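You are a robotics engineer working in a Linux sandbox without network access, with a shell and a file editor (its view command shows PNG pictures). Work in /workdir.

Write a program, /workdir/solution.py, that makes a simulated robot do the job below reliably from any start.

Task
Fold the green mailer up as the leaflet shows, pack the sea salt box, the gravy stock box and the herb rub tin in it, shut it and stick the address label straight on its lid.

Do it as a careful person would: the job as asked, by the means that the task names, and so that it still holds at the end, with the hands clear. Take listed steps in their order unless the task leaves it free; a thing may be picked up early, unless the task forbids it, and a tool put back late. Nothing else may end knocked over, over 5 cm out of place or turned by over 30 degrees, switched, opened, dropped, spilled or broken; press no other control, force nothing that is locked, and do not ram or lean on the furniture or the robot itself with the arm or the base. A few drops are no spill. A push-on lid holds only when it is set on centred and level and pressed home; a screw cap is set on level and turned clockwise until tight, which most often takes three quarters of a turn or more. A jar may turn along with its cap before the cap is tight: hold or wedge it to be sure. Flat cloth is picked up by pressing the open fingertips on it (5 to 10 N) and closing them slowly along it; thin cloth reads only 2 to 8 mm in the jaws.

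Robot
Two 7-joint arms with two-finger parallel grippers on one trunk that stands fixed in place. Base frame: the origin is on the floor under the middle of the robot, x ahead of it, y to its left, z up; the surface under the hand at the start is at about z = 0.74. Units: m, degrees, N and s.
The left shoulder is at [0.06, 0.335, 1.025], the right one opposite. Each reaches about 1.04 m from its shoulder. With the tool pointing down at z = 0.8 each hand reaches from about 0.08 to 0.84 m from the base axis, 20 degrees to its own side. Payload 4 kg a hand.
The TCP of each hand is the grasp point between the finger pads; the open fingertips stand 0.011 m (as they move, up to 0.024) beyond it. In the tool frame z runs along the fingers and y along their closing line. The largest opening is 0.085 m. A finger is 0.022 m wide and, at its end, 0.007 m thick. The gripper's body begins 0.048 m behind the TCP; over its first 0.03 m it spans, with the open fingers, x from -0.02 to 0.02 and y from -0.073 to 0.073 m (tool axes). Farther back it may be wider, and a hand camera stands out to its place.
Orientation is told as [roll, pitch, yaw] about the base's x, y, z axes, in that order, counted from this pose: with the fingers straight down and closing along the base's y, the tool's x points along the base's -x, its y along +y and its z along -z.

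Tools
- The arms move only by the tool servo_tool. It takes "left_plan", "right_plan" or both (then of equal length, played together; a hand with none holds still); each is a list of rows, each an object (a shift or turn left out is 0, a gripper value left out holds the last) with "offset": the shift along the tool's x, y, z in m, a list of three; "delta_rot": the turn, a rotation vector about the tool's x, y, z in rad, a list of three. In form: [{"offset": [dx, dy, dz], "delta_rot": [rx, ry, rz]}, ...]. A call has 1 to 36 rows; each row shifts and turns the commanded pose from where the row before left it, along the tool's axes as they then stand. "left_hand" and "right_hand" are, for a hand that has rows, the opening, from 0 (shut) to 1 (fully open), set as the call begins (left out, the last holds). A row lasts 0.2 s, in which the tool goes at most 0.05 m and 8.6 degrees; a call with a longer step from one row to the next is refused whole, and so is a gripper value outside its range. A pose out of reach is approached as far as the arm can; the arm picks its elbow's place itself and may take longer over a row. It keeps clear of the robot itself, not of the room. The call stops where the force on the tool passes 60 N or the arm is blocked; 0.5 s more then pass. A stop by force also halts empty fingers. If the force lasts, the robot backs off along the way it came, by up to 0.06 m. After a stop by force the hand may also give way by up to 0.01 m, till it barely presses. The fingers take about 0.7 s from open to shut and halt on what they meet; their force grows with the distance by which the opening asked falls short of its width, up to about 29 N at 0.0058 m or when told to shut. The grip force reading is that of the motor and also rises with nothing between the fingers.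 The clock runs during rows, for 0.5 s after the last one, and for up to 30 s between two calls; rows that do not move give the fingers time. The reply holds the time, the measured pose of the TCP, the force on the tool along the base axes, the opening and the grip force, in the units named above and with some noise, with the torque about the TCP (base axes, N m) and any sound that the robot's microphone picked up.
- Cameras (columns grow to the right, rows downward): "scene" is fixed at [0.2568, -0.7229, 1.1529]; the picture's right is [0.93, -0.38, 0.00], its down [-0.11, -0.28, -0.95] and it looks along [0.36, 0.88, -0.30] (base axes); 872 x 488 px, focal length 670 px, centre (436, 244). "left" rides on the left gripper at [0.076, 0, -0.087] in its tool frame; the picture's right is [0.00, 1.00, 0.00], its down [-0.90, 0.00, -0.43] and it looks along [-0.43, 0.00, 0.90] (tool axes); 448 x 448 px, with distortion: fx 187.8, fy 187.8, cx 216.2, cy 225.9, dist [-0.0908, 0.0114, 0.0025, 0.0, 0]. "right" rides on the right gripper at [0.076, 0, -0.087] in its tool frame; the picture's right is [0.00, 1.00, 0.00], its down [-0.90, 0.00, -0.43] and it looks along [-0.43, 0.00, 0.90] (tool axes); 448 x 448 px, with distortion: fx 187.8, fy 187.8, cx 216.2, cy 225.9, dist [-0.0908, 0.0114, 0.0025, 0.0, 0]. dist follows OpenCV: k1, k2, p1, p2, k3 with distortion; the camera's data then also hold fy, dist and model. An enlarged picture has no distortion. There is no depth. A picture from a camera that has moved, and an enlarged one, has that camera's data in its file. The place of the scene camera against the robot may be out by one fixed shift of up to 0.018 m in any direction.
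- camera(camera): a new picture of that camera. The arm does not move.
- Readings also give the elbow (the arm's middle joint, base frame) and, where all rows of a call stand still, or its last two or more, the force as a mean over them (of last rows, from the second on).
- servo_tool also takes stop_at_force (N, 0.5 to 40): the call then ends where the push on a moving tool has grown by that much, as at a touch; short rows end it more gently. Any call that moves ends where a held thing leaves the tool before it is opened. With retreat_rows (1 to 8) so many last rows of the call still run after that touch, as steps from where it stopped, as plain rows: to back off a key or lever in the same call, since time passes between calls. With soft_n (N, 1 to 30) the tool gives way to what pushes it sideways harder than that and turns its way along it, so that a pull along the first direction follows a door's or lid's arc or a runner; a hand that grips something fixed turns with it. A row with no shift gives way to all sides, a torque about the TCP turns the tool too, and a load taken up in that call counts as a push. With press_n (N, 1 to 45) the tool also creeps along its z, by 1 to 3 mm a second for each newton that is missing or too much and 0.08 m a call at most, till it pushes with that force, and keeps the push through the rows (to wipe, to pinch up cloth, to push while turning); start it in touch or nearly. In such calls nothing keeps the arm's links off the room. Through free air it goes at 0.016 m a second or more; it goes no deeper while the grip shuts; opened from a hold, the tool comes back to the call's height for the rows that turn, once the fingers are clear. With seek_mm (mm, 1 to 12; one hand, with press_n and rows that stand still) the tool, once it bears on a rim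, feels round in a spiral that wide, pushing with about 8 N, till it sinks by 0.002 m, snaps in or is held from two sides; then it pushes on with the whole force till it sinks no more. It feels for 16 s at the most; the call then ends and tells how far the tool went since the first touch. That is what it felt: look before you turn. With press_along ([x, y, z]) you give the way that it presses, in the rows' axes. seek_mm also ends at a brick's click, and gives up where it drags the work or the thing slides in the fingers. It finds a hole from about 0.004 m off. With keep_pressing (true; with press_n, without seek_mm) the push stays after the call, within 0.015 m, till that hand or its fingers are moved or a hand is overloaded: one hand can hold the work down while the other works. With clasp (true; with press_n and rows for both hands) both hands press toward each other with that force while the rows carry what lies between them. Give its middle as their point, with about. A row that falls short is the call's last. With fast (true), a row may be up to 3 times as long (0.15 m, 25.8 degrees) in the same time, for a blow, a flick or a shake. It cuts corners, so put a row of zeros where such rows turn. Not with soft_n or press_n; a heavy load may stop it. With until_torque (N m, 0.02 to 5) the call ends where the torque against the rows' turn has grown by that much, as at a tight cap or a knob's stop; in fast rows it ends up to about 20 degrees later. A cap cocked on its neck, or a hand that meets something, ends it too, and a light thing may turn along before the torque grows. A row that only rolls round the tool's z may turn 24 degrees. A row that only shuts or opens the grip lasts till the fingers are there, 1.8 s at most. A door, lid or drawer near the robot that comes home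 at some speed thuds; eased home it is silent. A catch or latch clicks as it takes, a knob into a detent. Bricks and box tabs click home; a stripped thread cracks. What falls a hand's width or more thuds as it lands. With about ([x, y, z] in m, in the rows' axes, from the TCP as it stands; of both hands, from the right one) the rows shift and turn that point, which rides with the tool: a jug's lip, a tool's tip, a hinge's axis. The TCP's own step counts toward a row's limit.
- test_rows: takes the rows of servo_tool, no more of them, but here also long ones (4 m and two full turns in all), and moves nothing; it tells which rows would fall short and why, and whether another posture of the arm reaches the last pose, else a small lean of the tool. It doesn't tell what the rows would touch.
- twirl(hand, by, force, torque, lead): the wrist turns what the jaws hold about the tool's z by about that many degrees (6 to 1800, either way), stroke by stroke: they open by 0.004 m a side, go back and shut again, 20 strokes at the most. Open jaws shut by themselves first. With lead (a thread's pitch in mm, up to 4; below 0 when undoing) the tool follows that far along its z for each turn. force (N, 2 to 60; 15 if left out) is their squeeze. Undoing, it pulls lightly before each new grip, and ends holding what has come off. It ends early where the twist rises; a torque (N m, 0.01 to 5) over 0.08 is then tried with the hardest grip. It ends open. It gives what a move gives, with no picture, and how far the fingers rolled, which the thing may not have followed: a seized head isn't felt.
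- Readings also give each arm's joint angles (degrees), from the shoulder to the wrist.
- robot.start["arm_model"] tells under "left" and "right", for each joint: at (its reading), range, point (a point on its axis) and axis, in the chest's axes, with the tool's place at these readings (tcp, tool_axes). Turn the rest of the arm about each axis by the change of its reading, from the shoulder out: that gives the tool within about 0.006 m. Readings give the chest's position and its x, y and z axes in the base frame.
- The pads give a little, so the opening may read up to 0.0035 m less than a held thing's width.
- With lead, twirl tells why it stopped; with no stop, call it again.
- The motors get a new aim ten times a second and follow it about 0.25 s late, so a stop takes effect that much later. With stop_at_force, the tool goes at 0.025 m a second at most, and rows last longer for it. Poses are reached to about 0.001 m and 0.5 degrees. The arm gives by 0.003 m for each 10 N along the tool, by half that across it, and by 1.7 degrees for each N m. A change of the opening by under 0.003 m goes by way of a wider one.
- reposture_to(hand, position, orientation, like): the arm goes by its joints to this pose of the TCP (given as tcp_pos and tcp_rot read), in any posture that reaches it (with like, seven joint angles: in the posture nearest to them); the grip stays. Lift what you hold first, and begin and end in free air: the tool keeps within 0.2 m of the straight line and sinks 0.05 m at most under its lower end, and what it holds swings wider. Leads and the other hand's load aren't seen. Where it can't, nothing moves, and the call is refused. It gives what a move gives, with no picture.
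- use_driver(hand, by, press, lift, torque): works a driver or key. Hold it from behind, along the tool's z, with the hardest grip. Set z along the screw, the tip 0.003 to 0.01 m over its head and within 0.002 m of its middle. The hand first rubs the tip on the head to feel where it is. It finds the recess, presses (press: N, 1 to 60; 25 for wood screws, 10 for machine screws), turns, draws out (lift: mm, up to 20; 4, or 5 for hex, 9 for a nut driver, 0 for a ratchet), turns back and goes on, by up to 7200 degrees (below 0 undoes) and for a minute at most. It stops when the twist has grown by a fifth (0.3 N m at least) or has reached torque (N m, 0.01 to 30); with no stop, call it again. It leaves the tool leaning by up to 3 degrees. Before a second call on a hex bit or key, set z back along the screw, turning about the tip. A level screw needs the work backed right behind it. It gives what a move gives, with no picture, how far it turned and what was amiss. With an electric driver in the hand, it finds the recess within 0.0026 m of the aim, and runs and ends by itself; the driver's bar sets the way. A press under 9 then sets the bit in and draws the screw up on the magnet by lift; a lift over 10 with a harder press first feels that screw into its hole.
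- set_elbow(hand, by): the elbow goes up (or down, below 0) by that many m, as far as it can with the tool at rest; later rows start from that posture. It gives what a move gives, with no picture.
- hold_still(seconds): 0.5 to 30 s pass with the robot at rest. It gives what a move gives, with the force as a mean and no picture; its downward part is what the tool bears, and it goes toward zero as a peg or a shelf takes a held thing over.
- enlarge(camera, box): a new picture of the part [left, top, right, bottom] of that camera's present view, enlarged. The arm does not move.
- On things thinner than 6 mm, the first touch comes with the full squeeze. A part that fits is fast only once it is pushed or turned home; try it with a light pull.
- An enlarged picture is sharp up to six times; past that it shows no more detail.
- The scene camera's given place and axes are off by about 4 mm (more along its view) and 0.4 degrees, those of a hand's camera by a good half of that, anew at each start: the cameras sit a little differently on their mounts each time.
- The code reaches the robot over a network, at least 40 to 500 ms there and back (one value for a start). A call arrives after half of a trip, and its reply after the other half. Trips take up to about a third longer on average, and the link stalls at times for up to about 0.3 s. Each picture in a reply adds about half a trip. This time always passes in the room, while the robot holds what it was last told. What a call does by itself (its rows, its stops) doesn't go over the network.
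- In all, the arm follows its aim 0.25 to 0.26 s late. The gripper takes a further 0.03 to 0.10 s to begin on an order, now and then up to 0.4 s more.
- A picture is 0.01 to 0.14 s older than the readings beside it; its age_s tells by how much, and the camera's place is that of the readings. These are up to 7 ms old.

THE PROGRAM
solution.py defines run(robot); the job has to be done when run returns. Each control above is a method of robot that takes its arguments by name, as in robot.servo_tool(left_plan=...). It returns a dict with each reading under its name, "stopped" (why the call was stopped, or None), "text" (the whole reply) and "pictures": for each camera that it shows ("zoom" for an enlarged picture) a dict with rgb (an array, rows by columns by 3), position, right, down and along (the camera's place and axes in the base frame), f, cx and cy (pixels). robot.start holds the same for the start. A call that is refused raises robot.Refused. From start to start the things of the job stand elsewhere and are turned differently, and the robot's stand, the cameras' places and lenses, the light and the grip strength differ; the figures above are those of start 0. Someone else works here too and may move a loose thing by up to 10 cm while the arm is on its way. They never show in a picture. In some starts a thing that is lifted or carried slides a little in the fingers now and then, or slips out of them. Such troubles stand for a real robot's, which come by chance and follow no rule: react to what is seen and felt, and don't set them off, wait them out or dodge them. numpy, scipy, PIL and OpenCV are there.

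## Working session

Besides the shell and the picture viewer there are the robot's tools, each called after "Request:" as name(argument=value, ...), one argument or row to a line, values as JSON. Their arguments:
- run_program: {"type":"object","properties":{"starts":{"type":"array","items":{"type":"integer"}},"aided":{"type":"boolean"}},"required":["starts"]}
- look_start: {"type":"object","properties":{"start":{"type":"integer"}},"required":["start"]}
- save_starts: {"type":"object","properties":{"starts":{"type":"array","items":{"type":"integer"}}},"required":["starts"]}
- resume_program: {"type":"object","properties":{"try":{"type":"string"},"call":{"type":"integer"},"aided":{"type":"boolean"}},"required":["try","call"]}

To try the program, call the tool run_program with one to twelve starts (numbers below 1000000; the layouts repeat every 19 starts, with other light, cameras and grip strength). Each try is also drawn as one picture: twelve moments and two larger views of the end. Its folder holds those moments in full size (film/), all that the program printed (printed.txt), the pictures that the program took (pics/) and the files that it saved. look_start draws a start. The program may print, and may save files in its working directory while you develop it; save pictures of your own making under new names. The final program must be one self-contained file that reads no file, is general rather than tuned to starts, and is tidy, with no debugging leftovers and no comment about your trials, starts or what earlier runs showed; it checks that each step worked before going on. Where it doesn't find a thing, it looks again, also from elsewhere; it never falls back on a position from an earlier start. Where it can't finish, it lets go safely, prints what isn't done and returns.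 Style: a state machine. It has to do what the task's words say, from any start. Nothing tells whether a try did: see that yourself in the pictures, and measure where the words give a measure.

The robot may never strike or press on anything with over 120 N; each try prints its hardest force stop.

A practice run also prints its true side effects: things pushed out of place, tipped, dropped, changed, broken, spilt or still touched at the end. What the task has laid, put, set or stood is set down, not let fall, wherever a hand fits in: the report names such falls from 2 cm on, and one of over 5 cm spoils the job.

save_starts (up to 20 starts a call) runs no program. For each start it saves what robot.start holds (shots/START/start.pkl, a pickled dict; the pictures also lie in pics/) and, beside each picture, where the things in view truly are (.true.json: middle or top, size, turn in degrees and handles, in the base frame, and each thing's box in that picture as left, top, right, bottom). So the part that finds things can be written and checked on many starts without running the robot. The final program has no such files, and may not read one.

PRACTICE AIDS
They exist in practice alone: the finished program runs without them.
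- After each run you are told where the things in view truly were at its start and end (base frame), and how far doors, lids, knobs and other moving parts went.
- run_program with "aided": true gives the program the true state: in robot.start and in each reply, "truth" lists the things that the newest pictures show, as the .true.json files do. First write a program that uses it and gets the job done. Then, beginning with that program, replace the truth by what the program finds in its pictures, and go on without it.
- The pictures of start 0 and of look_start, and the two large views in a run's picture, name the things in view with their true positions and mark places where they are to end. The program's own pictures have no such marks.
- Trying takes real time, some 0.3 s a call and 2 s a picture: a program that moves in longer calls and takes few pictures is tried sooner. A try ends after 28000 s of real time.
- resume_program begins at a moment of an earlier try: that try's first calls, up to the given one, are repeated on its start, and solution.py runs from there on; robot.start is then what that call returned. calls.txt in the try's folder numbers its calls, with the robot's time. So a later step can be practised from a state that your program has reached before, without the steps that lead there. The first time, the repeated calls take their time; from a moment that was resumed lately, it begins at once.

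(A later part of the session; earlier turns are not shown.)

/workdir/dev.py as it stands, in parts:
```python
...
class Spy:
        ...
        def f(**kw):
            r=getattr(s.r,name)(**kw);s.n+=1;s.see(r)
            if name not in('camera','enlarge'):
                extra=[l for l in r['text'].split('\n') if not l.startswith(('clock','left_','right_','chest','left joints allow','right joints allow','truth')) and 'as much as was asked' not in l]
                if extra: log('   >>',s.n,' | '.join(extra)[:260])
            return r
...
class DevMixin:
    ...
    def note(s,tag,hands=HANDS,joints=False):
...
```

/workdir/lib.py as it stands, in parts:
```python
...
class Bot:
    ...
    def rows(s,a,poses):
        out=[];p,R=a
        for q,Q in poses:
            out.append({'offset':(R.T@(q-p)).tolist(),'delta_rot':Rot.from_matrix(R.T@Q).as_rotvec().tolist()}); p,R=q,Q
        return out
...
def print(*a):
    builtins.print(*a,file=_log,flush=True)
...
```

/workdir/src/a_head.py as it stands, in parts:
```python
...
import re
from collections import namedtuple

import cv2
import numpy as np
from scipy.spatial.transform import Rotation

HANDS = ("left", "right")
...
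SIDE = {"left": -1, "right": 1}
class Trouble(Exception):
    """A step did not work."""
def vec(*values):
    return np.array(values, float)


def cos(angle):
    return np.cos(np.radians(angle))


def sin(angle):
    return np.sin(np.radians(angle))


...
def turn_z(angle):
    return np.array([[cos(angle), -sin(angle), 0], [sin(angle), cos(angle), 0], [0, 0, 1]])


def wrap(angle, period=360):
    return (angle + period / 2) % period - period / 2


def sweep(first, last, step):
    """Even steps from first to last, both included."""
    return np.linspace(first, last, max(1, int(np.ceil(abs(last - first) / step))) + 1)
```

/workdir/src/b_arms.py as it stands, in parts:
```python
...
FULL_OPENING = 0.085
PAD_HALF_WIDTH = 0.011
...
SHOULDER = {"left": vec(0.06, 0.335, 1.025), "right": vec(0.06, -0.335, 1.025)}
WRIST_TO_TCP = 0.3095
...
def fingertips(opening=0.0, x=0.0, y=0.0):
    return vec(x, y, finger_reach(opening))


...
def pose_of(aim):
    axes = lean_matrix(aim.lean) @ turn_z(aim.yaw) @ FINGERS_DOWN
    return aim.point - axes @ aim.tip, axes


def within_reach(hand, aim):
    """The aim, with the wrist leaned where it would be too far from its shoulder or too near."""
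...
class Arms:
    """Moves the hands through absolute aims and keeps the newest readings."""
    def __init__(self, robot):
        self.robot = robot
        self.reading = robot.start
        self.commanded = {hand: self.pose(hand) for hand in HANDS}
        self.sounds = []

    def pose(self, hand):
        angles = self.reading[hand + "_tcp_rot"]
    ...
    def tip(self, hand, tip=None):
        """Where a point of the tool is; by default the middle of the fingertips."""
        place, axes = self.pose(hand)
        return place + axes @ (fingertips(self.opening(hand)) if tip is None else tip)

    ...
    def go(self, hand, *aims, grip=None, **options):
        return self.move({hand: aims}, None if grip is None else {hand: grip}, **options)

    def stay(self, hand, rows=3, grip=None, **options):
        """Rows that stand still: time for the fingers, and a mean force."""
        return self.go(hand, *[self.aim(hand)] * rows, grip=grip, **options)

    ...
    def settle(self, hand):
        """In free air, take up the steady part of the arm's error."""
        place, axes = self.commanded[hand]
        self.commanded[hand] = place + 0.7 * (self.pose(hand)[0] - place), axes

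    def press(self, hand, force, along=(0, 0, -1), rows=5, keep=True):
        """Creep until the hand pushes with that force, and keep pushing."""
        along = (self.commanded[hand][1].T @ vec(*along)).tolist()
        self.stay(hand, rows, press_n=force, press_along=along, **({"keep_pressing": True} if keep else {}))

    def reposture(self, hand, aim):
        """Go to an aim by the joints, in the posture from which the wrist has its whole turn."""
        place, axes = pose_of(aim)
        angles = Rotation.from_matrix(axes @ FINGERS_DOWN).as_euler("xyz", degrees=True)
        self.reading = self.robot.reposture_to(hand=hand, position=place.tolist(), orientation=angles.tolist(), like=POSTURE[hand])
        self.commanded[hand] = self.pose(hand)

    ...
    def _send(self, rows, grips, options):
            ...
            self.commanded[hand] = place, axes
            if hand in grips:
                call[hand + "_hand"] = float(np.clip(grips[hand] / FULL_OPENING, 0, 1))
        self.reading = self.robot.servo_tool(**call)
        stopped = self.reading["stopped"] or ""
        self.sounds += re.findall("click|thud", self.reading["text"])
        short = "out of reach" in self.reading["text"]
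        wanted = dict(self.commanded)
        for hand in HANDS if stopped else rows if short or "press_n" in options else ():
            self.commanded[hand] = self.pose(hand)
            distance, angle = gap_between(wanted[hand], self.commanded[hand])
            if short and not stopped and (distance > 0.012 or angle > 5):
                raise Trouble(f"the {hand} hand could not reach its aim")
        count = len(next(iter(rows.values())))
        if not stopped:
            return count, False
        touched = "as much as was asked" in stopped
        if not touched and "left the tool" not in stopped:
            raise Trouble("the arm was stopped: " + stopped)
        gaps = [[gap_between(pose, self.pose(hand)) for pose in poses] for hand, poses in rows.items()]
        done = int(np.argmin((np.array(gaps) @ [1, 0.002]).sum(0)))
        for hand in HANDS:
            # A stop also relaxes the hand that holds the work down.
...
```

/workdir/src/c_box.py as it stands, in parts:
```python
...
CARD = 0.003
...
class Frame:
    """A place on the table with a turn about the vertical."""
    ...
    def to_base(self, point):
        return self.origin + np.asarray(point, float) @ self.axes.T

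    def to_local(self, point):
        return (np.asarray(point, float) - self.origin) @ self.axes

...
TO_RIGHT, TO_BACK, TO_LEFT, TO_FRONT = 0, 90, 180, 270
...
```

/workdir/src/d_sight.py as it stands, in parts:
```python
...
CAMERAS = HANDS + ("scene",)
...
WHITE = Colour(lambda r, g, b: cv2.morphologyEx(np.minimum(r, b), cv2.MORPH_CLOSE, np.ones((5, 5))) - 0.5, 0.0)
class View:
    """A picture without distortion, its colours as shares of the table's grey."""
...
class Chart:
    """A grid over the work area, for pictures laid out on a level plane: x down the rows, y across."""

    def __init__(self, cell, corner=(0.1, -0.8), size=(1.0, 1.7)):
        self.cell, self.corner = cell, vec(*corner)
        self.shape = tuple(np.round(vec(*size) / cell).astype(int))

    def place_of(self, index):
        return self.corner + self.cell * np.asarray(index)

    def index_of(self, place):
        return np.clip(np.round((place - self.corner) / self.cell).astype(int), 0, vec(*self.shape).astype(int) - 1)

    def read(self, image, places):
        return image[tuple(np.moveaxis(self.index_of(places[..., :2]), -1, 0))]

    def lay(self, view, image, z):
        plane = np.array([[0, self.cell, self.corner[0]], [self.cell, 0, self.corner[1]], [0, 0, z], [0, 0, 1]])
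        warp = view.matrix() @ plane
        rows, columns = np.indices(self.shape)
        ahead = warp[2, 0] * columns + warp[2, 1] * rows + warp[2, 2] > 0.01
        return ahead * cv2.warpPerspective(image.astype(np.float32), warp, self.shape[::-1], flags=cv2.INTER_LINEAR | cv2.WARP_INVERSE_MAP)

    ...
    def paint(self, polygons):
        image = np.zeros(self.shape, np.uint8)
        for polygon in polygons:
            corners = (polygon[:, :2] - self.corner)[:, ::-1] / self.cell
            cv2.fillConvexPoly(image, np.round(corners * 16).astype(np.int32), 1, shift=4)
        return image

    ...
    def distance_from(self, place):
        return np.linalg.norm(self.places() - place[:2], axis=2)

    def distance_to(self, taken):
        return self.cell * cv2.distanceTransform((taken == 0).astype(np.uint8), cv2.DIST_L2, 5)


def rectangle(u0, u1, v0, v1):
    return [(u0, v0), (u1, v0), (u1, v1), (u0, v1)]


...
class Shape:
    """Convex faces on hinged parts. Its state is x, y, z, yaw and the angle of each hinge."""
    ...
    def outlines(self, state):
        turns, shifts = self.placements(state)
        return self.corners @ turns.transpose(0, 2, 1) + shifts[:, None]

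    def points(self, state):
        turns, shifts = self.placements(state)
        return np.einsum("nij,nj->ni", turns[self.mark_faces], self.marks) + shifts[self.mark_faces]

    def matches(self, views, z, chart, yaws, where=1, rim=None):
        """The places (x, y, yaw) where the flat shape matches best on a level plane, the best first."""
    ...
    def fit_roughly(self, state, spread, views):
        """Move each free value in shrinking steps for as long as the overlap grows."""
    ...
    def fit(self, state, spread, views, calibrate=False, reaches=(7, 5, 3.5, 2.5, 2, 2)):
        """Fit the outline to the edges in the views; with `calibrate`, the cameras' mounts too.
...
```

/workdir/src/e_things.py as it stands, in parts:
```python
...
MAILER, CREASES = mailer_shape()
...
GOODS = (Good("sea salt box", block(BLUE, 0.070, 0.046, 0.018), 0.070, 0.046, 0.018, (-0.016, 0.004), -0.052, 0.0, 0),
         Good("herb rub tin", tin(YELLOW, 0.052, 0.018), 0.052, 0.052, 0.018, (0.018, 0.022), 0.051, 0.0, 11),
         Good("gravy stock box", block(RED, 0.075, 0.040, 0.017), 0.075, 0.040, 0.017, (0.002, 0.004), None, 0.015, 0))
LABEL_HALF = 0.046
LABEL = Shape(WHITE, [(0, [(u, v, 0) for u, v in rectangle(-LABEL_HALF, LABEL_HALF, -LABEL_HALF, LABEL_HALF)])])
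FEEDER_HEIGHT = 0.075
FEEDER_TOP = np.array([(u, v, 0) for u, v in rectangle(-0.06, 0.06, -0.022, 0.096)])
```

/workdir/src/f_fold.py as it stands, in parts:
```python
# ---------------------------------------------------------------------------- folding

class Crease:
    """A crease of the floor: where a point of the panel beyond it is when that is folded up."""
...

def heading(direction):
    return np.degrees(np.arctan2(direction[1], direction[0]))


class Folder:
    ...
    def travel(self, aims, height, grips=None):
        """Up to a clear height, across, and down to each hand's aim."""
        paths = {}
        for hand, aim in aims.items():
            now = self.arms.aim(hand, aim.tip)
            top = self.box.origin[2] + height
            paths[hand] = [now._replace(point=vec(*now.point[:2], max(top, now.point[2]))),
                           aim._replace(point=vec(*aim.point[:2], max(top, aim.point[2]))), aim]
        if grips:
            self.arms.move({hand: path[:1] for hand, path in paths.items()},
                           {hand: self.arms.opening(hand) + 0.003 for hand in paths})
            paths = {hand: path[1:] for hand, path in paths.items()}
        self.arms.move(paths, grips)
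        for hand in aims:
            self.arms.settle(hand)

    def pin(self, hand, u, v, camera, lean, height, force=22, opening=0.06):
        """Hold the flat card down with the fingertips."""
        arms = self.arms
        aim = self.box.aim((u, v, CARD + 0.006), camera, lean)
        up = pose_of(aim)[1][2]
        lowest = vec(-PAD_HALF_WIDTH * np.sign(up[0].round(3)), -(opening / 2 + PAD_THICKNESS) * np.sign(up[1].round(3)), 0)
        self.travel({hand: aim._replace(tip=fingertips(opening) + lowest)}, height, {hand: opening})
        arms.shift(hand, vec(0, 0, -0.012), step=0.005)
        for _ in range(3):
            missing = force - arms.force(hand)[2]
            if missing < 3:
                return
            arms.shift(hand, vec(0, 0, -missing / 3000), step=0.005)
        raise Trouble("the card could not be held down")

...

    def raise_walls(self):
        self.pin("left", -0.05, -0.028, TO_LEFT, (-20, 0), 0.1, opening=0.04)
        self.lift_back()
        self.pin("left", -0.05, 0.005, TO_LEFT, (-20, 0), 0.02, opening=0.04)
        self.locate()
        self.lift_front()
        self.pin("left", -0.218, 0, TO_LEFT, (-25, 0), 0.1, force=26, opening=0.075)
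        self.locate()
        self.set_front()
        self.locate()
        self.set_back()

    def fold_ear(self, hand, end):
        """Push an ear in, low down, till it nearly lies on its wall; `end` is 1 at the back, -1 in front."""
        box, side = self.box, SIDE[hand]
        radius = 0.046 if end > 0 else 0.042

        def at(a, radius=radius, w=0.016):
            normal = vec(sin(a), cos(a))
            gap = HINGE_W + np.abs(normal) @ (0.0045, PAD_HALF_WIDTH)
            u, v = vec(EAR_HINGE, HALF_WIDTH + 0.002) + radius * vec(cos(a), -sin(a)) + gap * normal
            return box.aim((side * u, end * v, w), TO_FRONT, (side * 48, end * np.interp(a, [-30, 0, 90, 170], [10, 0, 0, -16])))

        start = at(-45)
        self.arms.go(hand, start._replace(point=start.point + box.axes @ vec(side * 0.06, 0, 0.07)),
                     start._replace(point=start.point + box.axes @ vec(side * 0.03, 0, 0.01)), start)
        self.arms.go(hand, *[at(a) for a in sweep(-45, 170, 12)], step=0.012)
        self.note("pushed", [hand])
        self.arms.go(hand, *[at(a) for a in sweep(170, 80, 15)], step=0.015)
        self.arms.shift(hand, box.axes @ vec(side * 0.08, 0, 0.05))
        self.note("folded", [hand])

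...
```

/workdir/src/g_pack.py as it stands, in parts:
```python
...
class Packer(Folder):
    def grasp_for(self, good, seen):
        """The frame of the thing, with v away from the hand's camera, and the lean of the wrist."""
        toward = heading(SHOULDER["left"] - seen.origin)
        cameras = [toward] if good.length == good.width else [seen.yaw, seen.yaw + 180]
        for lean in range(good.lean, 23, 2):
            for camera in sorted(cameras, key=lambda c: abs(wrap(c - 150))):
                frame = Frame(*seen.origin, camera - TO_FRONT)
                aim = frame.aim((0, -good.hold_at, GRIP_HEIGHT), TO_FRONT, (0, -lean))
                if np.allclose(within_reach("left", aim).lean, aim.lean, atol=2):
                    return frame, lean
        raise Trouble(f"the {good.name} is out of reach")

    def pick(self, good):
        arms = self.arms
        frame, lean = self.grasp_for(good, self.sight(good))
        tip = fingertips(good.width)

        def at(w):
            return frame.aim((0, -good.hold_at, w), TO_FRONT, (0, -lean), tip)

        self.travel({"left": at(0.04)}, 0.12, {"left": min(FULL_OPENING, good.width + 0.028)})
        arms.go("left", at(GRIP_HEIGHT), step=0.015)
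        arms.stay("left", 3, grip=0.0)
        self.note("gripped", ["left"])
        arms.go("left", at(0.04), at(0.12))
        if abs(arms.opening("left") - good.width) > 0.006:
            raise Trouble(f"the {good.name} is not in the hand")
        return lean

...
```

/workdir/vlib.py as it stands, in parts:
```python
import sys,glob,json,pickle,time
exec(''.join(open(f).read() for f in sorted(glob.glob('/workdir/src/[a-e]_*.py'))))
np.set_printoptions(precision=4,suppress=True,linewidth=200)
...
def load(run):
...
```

```bash
cd /workdir; git init -q . 2>/dev/null; printf 'runs\nshots\nstart0\npics\n*.png\n__pycache__\n' > .gitignore; git add -A >/dev/null; git -c user.name=r -c user.email=r@r commit -qm "before state machine"
mv src/f_fold.py src/h_fold.py; mv src/g_pack.py src/i_pack.py; mv src/h_shut.py src/j_shut.py
sed -i "s#src/\[a-e\]_\*.py#src/*.py#" vlib.py
cat > src/e_v_table.py <<'E'


# ---------------------------------------------------------------------------- the table

class Table:
    """The table top: its near edge, and the places on it that are not bare."""

    def __init__(self, views, z, blank):
        self.chart = chart = Chart(0.004)
        seen = np.array([chart.lay(view, ~view.own_hand & (view.brightness > 0), z) > 0.99 for view in views])
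        plain = np.array([chart.lay(view, view.plain(), z) > 0.5 for view in views])
        greys = np.array([chart.lay(view, np.clip(view.rgb[..., 0], 0.5, 1), z) for view in views])
        from_blank = chart.distance_to(chart.paint(blank))
        hidden = ~(np.roll(seen, -2, 1) & np.roll(seen, 2, 1)) | (from_blank < 0.02)
        rises = np.ma.array(np.roll(greys, -2, 1) - np.roll(greys, 2, 1), mask=hidden)
        self.edge = self.find_edge(np.ma.median(rises, 0).filled(0))
        bare = (plain & seen).sum(0) >= np.maximum(1, 0.4 * seen.sum(0))
        taken = ~bare & (from_blank > 0.01) & (self.inward(chart.places()) > 0.02)
        self.taken = cv2.morphologyEx(taken.astype(np.uint8), cv2.MORPH_OPEN, np.ones((2, 2))) > 0

    def find_edge(self, rises):
        """The straight line at which the brightness rises most, going away from the robot."""
        y = np.arange(-0.5, 0.55, 0.01)
        lines = np.array([(slope, x) for slope in np.arange(-0.15, 0.151, 0.005) for x in np.arange(0.15, 0.55, 0.002)])
        x = lines[:, :1] * y + lines[:, 1:]
        along = self.chart.read(rises, np.stack([x, 0 * x + y], -1))
        return lines[np.clip(along, -0.15, 0.15).sum(1).argmax()]

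    def inward(self, places):
        """How far places are from the near edge."""
        return places[..., 0] - np.polyval(self.edge, places[..., 1])

    def forget(self, place, radius):
        """Strike out a thing that is kept track of by itself."""
        self.taken &= self.chart.distance_from(place) > radius

    def room(self, polygons):
        """For each cell, the distance to the nearest fixed thing or polygon; negative within one."""
        taken = self.taken | (self.chart.paint(polygons) > 0)
        return self.chart.distance_to(taken) - self.chart.distance_to(~taken)


def cheapest_path(cost, first, last):
    """The cheapest way through a grid of costs, never going back along its first axis."""
    nodes = np.arange(cost.size).reshape(cost.shape)
    tails, heads, weights = [], [], []
    for step in product((0, 1), (-1, 0, 1), (-1, 0, 1)):
        if any(step):
            inner = np.s_[:len(cost) - step[0], 1:-1, 1:-1]
            tails.append(nodes[inner].ravel())
            heads.append(np.roll(nodes, np.negative(step), (0, 1, 2))[inner].ravel())
            weights.append(np.linalg.norm(step) * cost.ravel()[heads[-1]])
    graph = csr_matrix((np.concatenate(weights), (np.concatenate(tails), np.concatenate(heads))), (cost.size,) * 2)
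    before = dijkstra(graph, indices=nodes[first], return_predecessors=True)[1]
    path = [nodes[last]]
    while before[path[-1]] >= 0:
        path.append(before[path[-1]])
    return np.column_stack(np.unravel_index(path[::-1], cost.shape))
E
cat > src/f_watch.py <<'E'


# ---------------------------------------------------------------------------- keeping track

TABLE_HEIGHT = 0.74
BASE = Frame(0, 0, 0, 0)
# Places of the fingertips from which the hands' cameras overlook the table, with the cameras' directions.
VANTAGES = [{"left": BASE.aim((*left, 1.03), camera), "right": BASE.aim((*right, 1.03), camera)}
            for left, right, camera in (((0.52, 0.34), (0.52, -0.04), 90), ((0.5, 0.27), (0.5, -0.15), 0),
                                        ((0.62, 0.4), (0.62, -0.35), 0), ((0.42, 0.2), (0.42, -0.3), 150))]
GOOD_MATCH = 0.5


def frame_of(state):
    return Frame(*state[:3], wrap(state[3]))


def state_of(frame, angles=()):
    return vec(*frame.origin, frame.yaw, *angles)


class Watcher:
    """Knows from pictures where the things are and how far each crease is folded."""

    def __init__(self, robot):
        self.robot, self.arms = robot, Arms(robot)
        self.mounts = {camera: np.zeros(6) for camera in CAMERAS}
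        self.z = TABLE_HEIGHT
        self.table = self.box = self.label = None
        self.places = {}
        self.folds = dict.fromkeys(CREASES, 0.0)
        self.fold_spreads = dict.fromkeys(CREASES, 0.0)

    def look(self, cameras=CAMERAS):
        return [View(camera, self.robot.camera(camera=camera)["pictures"][camera], self.mounts[camera]) for camera in cameras]

    def overlook(self, first=0):
        """Yields all views so far, from one more vantage each time."""
        views = []
        for vantage in VANTAGES[first:] + VANTAGES[:first]:
            self.arms.rise(HANDS, 1.03)
            self.arms.move({hand: [aim] for hand, aim in vantage.items()}, dict.fromkeys(HANDS, FULL_OPENING))
            views = views + self.look(HANDS if views else CAMERAS)
            yield views

    def find(self, shape, views, z, spread, yaws, where, plane=0.0, rim=None):
        """The frame of a rigid thing that lies at the height z, or None."""
        chart = self.table.chart
        overhead = [view for view in views if view.camera in HANDS]
        for x, y, yaw in shape.matches(overhead, z + plane, chart, yaws, where, rim):
            state, doubt, share = shape.fit(vec(x, y, z, yaw, *spread[4:] * 0), spread, views, reaches=(6, 4, 3, 2.5, 2, 2))
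            if share > GOOD_MATCH and max(doubt[:2]) < 0.003:
                return frame_of(state)
        return None

    def work_area(self):
        places = self.table.chart.places()
        return (self.table.inward(places) > 0) & (places[..., 0] < 1) & (np.abs(places[..., 1]) < 0.66)

    def find_good(self, good, views, where, z=None):
        round_one = good.length == good.width
        return self.find(good.shape, views, z or self.z, vec(0.01, 0.01, 0, 0 if round_one else 10),
                         [0] if round_one else range(0, 180, 10), where, 0.7 * good.height)

    def find_label(self, views, where):
        return self.find(LABEL, views, self.z + FEEDER_HEIGHT, vec(0.01, 0.01, 0.002, 6, 0, 0), range(0, 360, 6), where, rim=FEEDER_TOP)

    def find_blank(self, views, calibrate=False):
        """The frame of the flat mailer, or None."""
        overhead = [view for view in views if view.camera in HANDS]
        flat = [0] * len(CREASES)
        for x, y, yaw in MAILER.matches(overhead, self.z + CARD, Chart(0.007), range(0, 360, 6)):
            state, _, share = MAILER.fit(vec(x, y, self.z, yaw, *flat), vec(0.02, 0.02, 0, 5, *flat), views, calibrate, (12, 9, 7, 5, 3.5, 2.5, 2, 2, 2))
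            if share > 0.7:
                return frame_of(state)
            if calibrate:
                for mount in self.mounts.values():
                    mount[:] = 0
        return None

    def near(self, frame, radius=0.14):
        return self.work_area() & (self.table.chart.distance_from(frame.origin) < radius)

    def feeder(self):
        """The outline of the feeder with the label that stands out over it."""
        return [self.label.to_base(FEEDER_TOP), self.label.to_base(LABEL.corners[0])]

    def expect(self, folds):
        """Note to what angle creases should have been folded, and within how much."""
        for name, (angle, spread) in folds.items():
            self.folds[name], self.fold_spreads[name] = angle, spread

    def locate(self, folds=None, views=None):
        """Find the mailer again as it now stands; tells how far it was from where it had been."""
        self.expect(folds or {})
        views = views or self.look()
        angles = list(self.fold_spreads.values())
        spread = vec(0.006, 0.006, 0, 2, *angles)
        expected = state_of(self.box, self.folds.values())
        shifts = [(0, 0)] + [(0.07 * cos(a), 0.07 * sin(a)) for a in range(0, 360, 60)]
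        results = []
        for shift in shifts:
            state = expected.copy()
            state[:2] += shift
            if results:
                state = MAILER.fit_roughly(state, vec(0.03, 0.03, 0, 8, *[0] * len(angles)), views)
            results.append(MAILER.fit(MAILER.fit_roughly(state, spread, views), spread, views))
            if results[-1][2] > 0.65:
                break
        state, doubt, share = max(results, key=lambda result: result[2])
        self.checked(state, doubt, share, len(results))
        if share < GOOD_MATCH:
            raise Trouble("the mailer is not to be seen as it should be")
        moved = np.linalg.norm(state[:2] - expected[:2]) + 0.003 * abs(state[3] - expected[3])
        self.box = frame_of(state)
        for name, angle, spread in zip(CREASES, state[4:], doubt[4:]):
            self.folds[name], self.fold_spreads[name] = angle, spread and np.hypot(spread, 4)
        return moved

    def require(self, name, least, most=180):
        if not least <= self.folds[name] <= most:
            raise Trouble(f"the crease of the {name} stands at {self.folds[name]:.0f} degrees")
E
cat > src/g_move.py <<'E'


# ---------------------------------------------------------------------------- making room

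GRIP_HEIGHT = 0.008
CLASP_V, EAR_END = 0.09, 0.1502
WORK_YAW = -90


def patch(u0, u1, v0, v1):
    return np.array([(u, v, 0) for u in sweep(u0, u1, 0.02) for v in sweep(v0, v1, 0.02)])


# Where the hands come down on the table, and where they pass low over it, while they fold.
FINGER_ROOM = np.vstack([patch(-0.29, 0.29, -0.07, 0.07), patch(-0.21, 0.21, -0.14, 0.33)])
HAND_ROOM = np.vstack([patch(-0.3, 0.3, -0.16, 0.18), patch(-0.24, 0.24, 0.18, 0.3)])
OUTLINE = MAILER.marks[MAILER.cut][::3]
CLASP_POINTS = np.array([(side * (EAR_END + 0.02), CLASP_V, 0) for side in (-1, 1)])

# The direction of the hand's camera, and how far the wrist leans toward it.
Grasp = namedtuple("Grasp", "camera lean")


def heading(direction):
    return np.degrees(np.arctan2(direction[1], direction[0]))


def wrist_of(aim):
    place, axes = pose_of(aim)
    return place - WRIST_TO_TCP * axes[:, 2]


class Mover(Watcher):
    """Takes the goods in the left hand and slides the mailer with both."""

    def travel(self, aims, height, grips=None):
        """Up to a clear height, across, and down to each hand's aim."""
        paths = {}
        for hand, aim in aims.items():
            now = self.arms.aim(hand, aim.tip)
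            top = self.z + height
            paths[hand] = [now._replace(point=vec(*now.point[:2], max(top, now.point[2]))),
                           aim._replace(point=vec(*aim.point[:2], max(top, aim.point[2]))), aim]
        if grips:
            self.arms.move({hand: path[:1] for hand, path in paths.items()},
                           {hand: self.arms.opening(hand) + 0.003 for hand in paths})
            paths = {hand: path[1:] for hand, path in paths.items()}
        self.arms.move(paths, grips)
        for hand in aims:
            self.arms.settle(hand)

    def feel_table(self):
        """Touch the middle of the flat card to learn the table's height."""
        arms = self.arms
        self.travel({"left": BASE.aim(self.box.to_base((0, 0.06, 0.025)), 90)}, 0.15, {"left": 0.0})
        if not arms.shift("left", vec(0, 0, -0.045), step=0.003, stop_at_force=3):
            raise Trouble("the table is not where it seems to be")
        arms.stay("left", 2)
        self.z = arms.tip("left")[2] - CARD
        arms.shift("left", vec(0, 0, 0.02), step=0.012)

    @staticmethod
    def grasp_aim(good, place, grasp, w):
        frame = Frame(*place.origin, grasp.camera - TO_FRONT)
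        return frame.aim((0, -good.hold_at, w), TO_FRONT, (0, -grasp.lean), fingertips(good.width))

    def grasp_for(self, good, leans):
        """A grasp within the arm's reach with the first of these leans that allows one, or None."""
        place = self.places[good.name]
        toward = heading(SHOULDER["left"] - place.origin) % 360
        cameras = [min(toward, 165), 90] if good.length == good.width else [place.yaw, place.yaw + 180]
        cameras = sorted((c for c in cameras if abs(wrap(c - 45)) < 145), key=lambda c: abs(wrap(c - 100)))
        for tolerance in (1, 8):
            for grasp in (Grasp(camera, lean) for lean in leans for camera in cameras):
                aim = self.grasp_aim(good, place, grasp, GRIP_HEIGHT)
                if np.linalg.norm(within_reach("left", aim).lean - aim.lean) < tolerance:
                    return grasp
        return None

    def packing_leans(self, good):
        return range(good.lean, 17, 2)

    def seek(self, good):
        """Look for a good all over the table."""
        for views in self.overlook():
            place = self.find_good(good, views, self.work_area())
            if place:
                self.places[good.name] = place
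                return
        raise Trouble(f"the {good.name} is not to be seen")

    def pick(self, good, leans):
        """Take a good from the table; tells the grasp, or None if no such grasp reaches it."""
        arms = self.arms
        opening = min(FULL_OPENING, good.width + 0.028)
        for height in (0.11, 0.045, 0.045, 0.045, 0.045):
            grasp, place = self.grasp_for(good, leans), self.places[good.name]
            if not grasp:
                return None
            self.travel({"left": self.grasp_aim(good, place, grasp, height)}, height, {"left": opening})
            seen = self.find_good(good, self.look(("left", "scene")), self.near(place))
            self.seen(good, seen)
            if not seen:
                self.seek(good)
                continue
            self.places[good.name] = seen
            if height < 0.1 and np.linalg.norm(seen.origin - place.origin) < 0.006:
                break
        else:
            raise Trouble(f"the {good.name} is not where it was seen")
        if good.length != good.width:
            grasp = grasp._replace(camera=grasp.camera + wrap(seen.yaw - grasp.camera, 180))
        arms.go("left", self.grasp_aim(good, seen, grasp, 0.028), step=0.015)
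        if arms.go("left", self.grasp_aim(good, seen, grasp, GRIP_HEIGHT), step=0.004, stop_at_force=5):
            raise Trouble(f"a finger came down on the {good.name}")
        arms.stay("left", 3, grip=0.0)
        self.note("gripped", ["left"])
        if abs(arms.opening("left") - good.width) > 0.006:
            raise Trouble(f"the {good.name} is not in the hand")
        arms.load = good
        arms.go("left", self.grasp_aim(good, seen, grasp, 0.035), step=0.02)
        return grasp

    def set_down(self, good, aim_at):
        """Lower the good till it bears on something, and let go."""
        arms = self.arms
        arms.settle("left")
        if not arms.go("left", aim_at(GRIP_HEIGHT - 0.007), step=0.004, stop_at_force=2.5):
            raise Trouble(f"the {good.name} met no ground")
        self.note("down", ["left"])
        arms.load = None
        arms.stay("left", 3, grip=good.width + 0.007)
        arms.go("left", aim_at(max(0.04, arms.tip("left")[2] - self.z + 0.02)), step=0.015)

    def park(self, good, keep_out):
        """Move a good to a bare place that is easy to reach and clear of the given points."""
        grasp = self.pick(good, sorted(range(-45, 46, 5), key=abs))
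        if not grasp:
            raise Trouble(f"the {good.name} is out of reach")
        chart, start = self.table.chart, self.places[good.name]
        places = chart.places()
        room = [self.table.room(self.feeder()) - 0.01, self.table.inward(places), self.distance_to_points(keep_out)]
        room += [chart.distance_from(place.origin) - 0.05 for name, place in self.places.items() if name != good.name]
        reach = chart.distance_from(SHOULDER["left"])
        worth = np.minimum(np.min(room, 0), 0.06) - 0.03 * chart.distance_from(start.origin) - np.abs(reach - np.clip(reach, 0.34, 0.62))
        worth[(places[..., 1] < 0.1) | (places[..., 1] > 0.58)] = -1
        goal = Frame(*places[np.unravel_index(worth.argmax(), worth.shape)], self.z, 120)
        aim_at = partial(self.grasp_aim, good, goal, grasp._replace(camera=goal.yaw))
        self.arms.go("left", aim_at(0.035))
        self.set_down(good, aim_at)
        self.places[good.name] = goal

    def distance_to_points(self, points):
        chart = self.table.chart
        marked = np.zeros(chart.shape, bool)
        marked[tuple(chart.index_of(points[:, :2]).T)] = True
        return chart.distance_to(marked)

    def work_place(self):
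        """Where to fold: the lid away, the front wall over the table's edge, room for the hands."""
        table = self.table
        room, frames = table.room(self.feeder()), []
        for y in np.arange(-0.06, 0.181, 0.005):
            edge = np.polyval(table.edge, y)
            frames.append(Frame(np.clip(0.44, edge + 0.075, edge + 0.11), y, self.z, WORK_YAW))

        def cost(frame):
            crowding = np.maximum(0, 0.01 - table.chart.read(room, frame.to_base(HAND_ROOM)))
            goods = frame.to_local([place.origin for place in self.places.values()])
            in_the_way = np.linalg.norm(goods[:, None] - FINGER_ROOM, axis=2).min(1) < 0.045
            return 2 * crowding.sum() + 0.03 * in_the_way.sum() + abs(frame.origin[1])

        return min(frames, key=cost)

    def route_to(self, goal):
        """Frames along which the flat mailer slides to the goal, as clear of other things as can be."""
        table, pivot = self.table, vec(0, CLASP_V, 0)
        ends = np.array([frame.to_base(pivot)[:2] for frame in (self.box, goal)])
        grid = Chart(0.01, ends.min(0) - 0.16, np.ptp(ends, axis=0) + 0.32)
        yaws = sweep(self.box.yaw, self.box.yaw + wrap(goal.yaw - self.box.yaw), 5)
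        room = table.room(self.feeder())
        from_goods = self.distance_to_points(np.array([place.origin for place in self.places.values()]))
        cost = []
        for yaw in yaws:
            outline, tips = (grid.places()[:, :, None] + ((points - pivot) @ turn_z(yaw).T)[:, :2] for points in (OUTLINE, CLASP_POINTS))
            far = np.linalg.norm(tips[:, :, ::1 if sin(yaw) < 0 else -1] - [SHOULDER[hand][:2] for hand in HANDS], axis=3)
            wants = ((0.025 - table.chart.read(room, outline), 20), (0.06 - table.chart.read(room, tips), 20),
                     (0.05 - table.chart.read(from_goods, outline), 1), (0.03 - table.inward(tips), 20), (far - 0.7, 5))
            cost.append(1 + sum(weight * (100 * np.maximum(lack, 0).max(2)) ** 2 for lack, weight in wants))
        cells = cheapest_path(np.array(cost), (0, *grid.index_of(ends[0])), (-1, *grid.index_of(ends[1])))
        path = np.column_stack([grid.place_of(cells[:, 1:]), yaws[cells[:, 0]]])
        path = np.vstack([[(*ends[0], yaws[0])] * 3, path[1:-1], [(*ends[1], yaws[-1])] * 3])
        path = (path[:-2] + path[1:-1] + path[2:]) / 3
        return [Frame(*vec(x, y, self.z) - turn_z(yaw) @ pivot, yaw) for x, y, yaw in path]

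    def slide(self, frames, half, v, w):
        """Clasp the mailer between the fingertips at u = ±half and slide it through the frames.

        It ends early where the hands have to change sides, or if the mailer is not at the first frame.
        """
        arms = self.arms
        way = -np.sign(sin(frames[0].yaw + np.clip(frames[-1].yaw - frames[0].yaw, -10, 10)))
        frames = frames[:1] + list(takewhile(lambda frame: way * sin(frame.yaw) < 0.2, frames[1:]))

        def at(frame, gap, up=0.0):
            return {hand: frame.aim((way * SIDE[hand] * (half + PAD_HALF_WIDTH + gap), v, w + up), 90 + 90 * way) for hand in HANDS}

        def move(*stations, step):
            arms.move({hand: [aims[hand] for aims in stations] for hand in HANDS}, step=step)

        self.travel(at(frames[0], 0.01, 0.035), 0.13, dict.fromkeys(HANDS, 0.0))
        if self.locate() > 0.008:
            return
        move(at(self.box, 0.01, 0.005), step=0.015)
        for hand in HANDS:
            arms.settle(hand)
        move(at(self.box, 0.007), at(self.box, -0.0025), step=0.004)
        self.note("clasped")
        move(*[at(frame, -0.0025) for frame in frames[1:]], step=0.016)
        self.box = frames[-1]
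        self.note("slid")
        move(at(self.box, 0.006), at(self.box, 0.01, 0.04), step=0.015)
E
python3 - <<'E'
import re
s=open('/workdir/src/a_head.py').read()
s=s.replace("from collections import namedtuple\n","from collections import namedtuple\nfrom functools import partial\nfrom itertools import product, takewhile\n").replace("from scipy.spatial","from scipy.sparse import csr_matrix\nfrom scipy.sparse.csgraph import dijkstra\nfrom scipy.spatial")
open('/workdir/src/a_head.py','w').write(s)
s=open('/workdir/src/b_arms.py').read()
s=s.replace("        self.sounds = []\n","        self.sounds = []\n        self.load = None        # the good in the left hand\n")
i=s.index('    def press(self');j=s.index('    def reposture')
s=s[:i]+'''    def rise(self, hands, z):
        """Take those of the hands that are lower straight up to that height."""
        aims = {hand: self.aim(hand) for hand in hands}
        paths = {hand: [aim._replace(point=vec(*aim.point[:2], z))] for hand, aim in aims.items() if aim.point[2] < z - 0.02}
        if paths:
            self.move(paths)

'''+s[j:]
s=s.replace('''if short or "press_n" in options else ():''','''if short else ():''')
s=s.replace('''        count = len(next(iter(rows.values())))
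''','''        if self.load and ("left the tool" in stopped or self.opening("left") < self.load.width - 0.01):
            name, self.load = self.load.name, None
            raise Trouble(f"the {name} slipped out of the hand")
        count = len(next(iter(rows.values())))
''')
open('/workdir/src/b_arms.py','w').write(s)
s=open('/workdir/src/e_things.py').read()
s=s.replace('''LABEL = Shape(WHITE, [(0, [(u, v, 0) for u, v in rectangle(-LABEL_HALF, LABEL_HALF, -LABEL_HALF, LABEL_HALF)])])
FEEDER_HEIGHT = 0.075
''','''# The label's state ends with how far its right side and its front are raised.
LABEL = Shape(WHITE, [(2, [(u, v, 0) for u, v in rectangle(-LABEL_HALF, LABEL_HALF, -LABEL_HALF, LABEL_HALF)])],
              [(0, vec(0, 0, 0), vec(0, -1, 0)), (1, vec(0, 0, 0), vec(-1, 0, 0))])
FEEDER_HEIGHT = 0.0755
''')
open('/workdir/src/e_things.py','w').write(s)
s=open('/workdir/src/h_fold.py').read()
i=s.index('def heading');j=s.index('    def pin(')
s=s[:i]+'class Folder(Mover):\n    """Folds the flat blank into a tray with its lid standing up."""\n\n'+s[j:]
i=s.index('    def raise_walls');j=s.index('    def fold_ear(')
s=s[:i]+s[j:]
s=s.replace('# ---------------------------------------------------------------------------- folding','\n\n# ---------------------------------------------------------------------------- folding')
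open('/workdir/src/h_fold.py','w').write(s)
E
cat > /tmp/t5.py <<'E'
exec(open('/workdir/vlib.py').read())
ims=[]
for st in (1,3,5,6,7,9,11,13,16,18):
    D=load(f'062_start{st}')
    w=Mover.__new__(Mover);w.z=.74;w.mounts=M={c:np.zeros(6) for c in CAMERAS};w.places={}
    V=[View(c,p,M[c]) for n,c,p,_,_ in D if n or c!='scene'];W=[v for v in V if v.camera!='scene']
    t=time.process_time()
    w.box=w.find_blank(V,True);flat=lambda f:MAILER.outlines(state_of(f,[0]*16))
    tb=w.table=Table(W,.74,flat(w.box))
    for g in GOODS: w.places[g.name]=w.find_good(g,V,w.work_area());tb.forget(w.places[g.name].origin,.058)
    w.label=w.find_label(V,w.work_area());tb.forget(w.label.to_base((0,.03,0)),.14)
    goal=w.work_place();route=w.route_to(goal)
    room=tb.room(w.feeder());ch=tb.chart
    sw=np.vstack([f.to_base(np.vstack([OUTLINE,CLASP_POINTS])) for f in route]);keep=np.vstack([sw,goal.to_base(FINGER_ROOM)])
    dk=w.distance_to_points(keep)
    print(st,goal.origin[:2],len(route),'minroom',[round(float(ch.read(room,x).min()),3) for x in (flat(w.box).reshape(-1,3),sw,goal.to_base(HAND_ROOM))],[(round(float(ch.read(dk,p.origin)),3),w.grasp_for(g,w.packing_leans(g)) is not None) for g,p in zip(GOODS,w.places.values())],f'{time.process_time()-t:.1f}s')
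    im=np.full((*ch.shape,3),230,np.uint8);im[room<=0]=(0,0,160);im[tb.inward(ch.places())<0]=150
    im[ch.paint(flat(w.box))>0]=(120,200,120)
    for pts,c in ((sw,(255,120,0)),(goal.to_base(OUTLINE),(0,0,0)),(goal.to_base(HAND_ROOM),(200,0,200))): im[tuple(ch.index_of(pts[:,:2]).T)]=c
    for g in GOODS: im[ch.paint(g.shape.outlines(state_of(w.places[g.name])))>0]=(0,160,255)
    ims.append(cv2.resize(im[::-1,::-1][15:,40:-50],None,fx=1.3,fy=1.3))
grid(ims,4)
E
python3 /tmp/t5.py
```

```text
1 [0.4968 0.04  ] 17 minroom [0.058, 0.043, 0.009] [(0.013, True), (0.086, True), (0.058, True)] 1.4s
3 [0.4372 0.085 ] 12 minroom [0.008, 0.011, 0.008] [(0.006, True), (0.064, True), (0.004, True)] 1.3s
5 [0.4326 0.125 ] 35 minroom [0.044, 0.02, 0.008] [(0.106, True), (0.042, True), (0.011, True)] 1.4s
6 [ 0.4493 -0.05  ] 10 minroom [0.064, 0.064, 0.028] [(0.052, True), (0.049, True), (0.171, True)] 1.3s
7 [0.4334 0.06  ] 33 minroom [0.046, 0.02, 0.008] [(0.062, True), (0.014, True), (0.098, True)] 1.4s
9 [0.432 0.03 ] 18 minroom [0.016, 0.016, -0.009] [(0.008, True), (0.133, True), (0.081, True)] 1.3s
11 [0.432 0.005] 13 minroom [0.029, 0.004, -0.004] [(0.048, True), (0.006, True), (0.114, True)] 1.3s
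13 [0.3833 0.15  ] 9 minroom [0.06, 0.058, 0.004] [(0.049, True), (0.072, True), (0.011, True)] 1.3s
16 [0.4376 0.045 ] 11 minroom [0.009, 0.013, 0.009] [(0.004, True), (0.125, True), (0.108, True)] 1.3s
18 [0.384 0.01 ] 7 minroom [0.026, 0.004, 0.004] [(0.086, True), (0.154, True), (0.046, True)] 1.3sbash: git: command not found
bash: git: command not found
```

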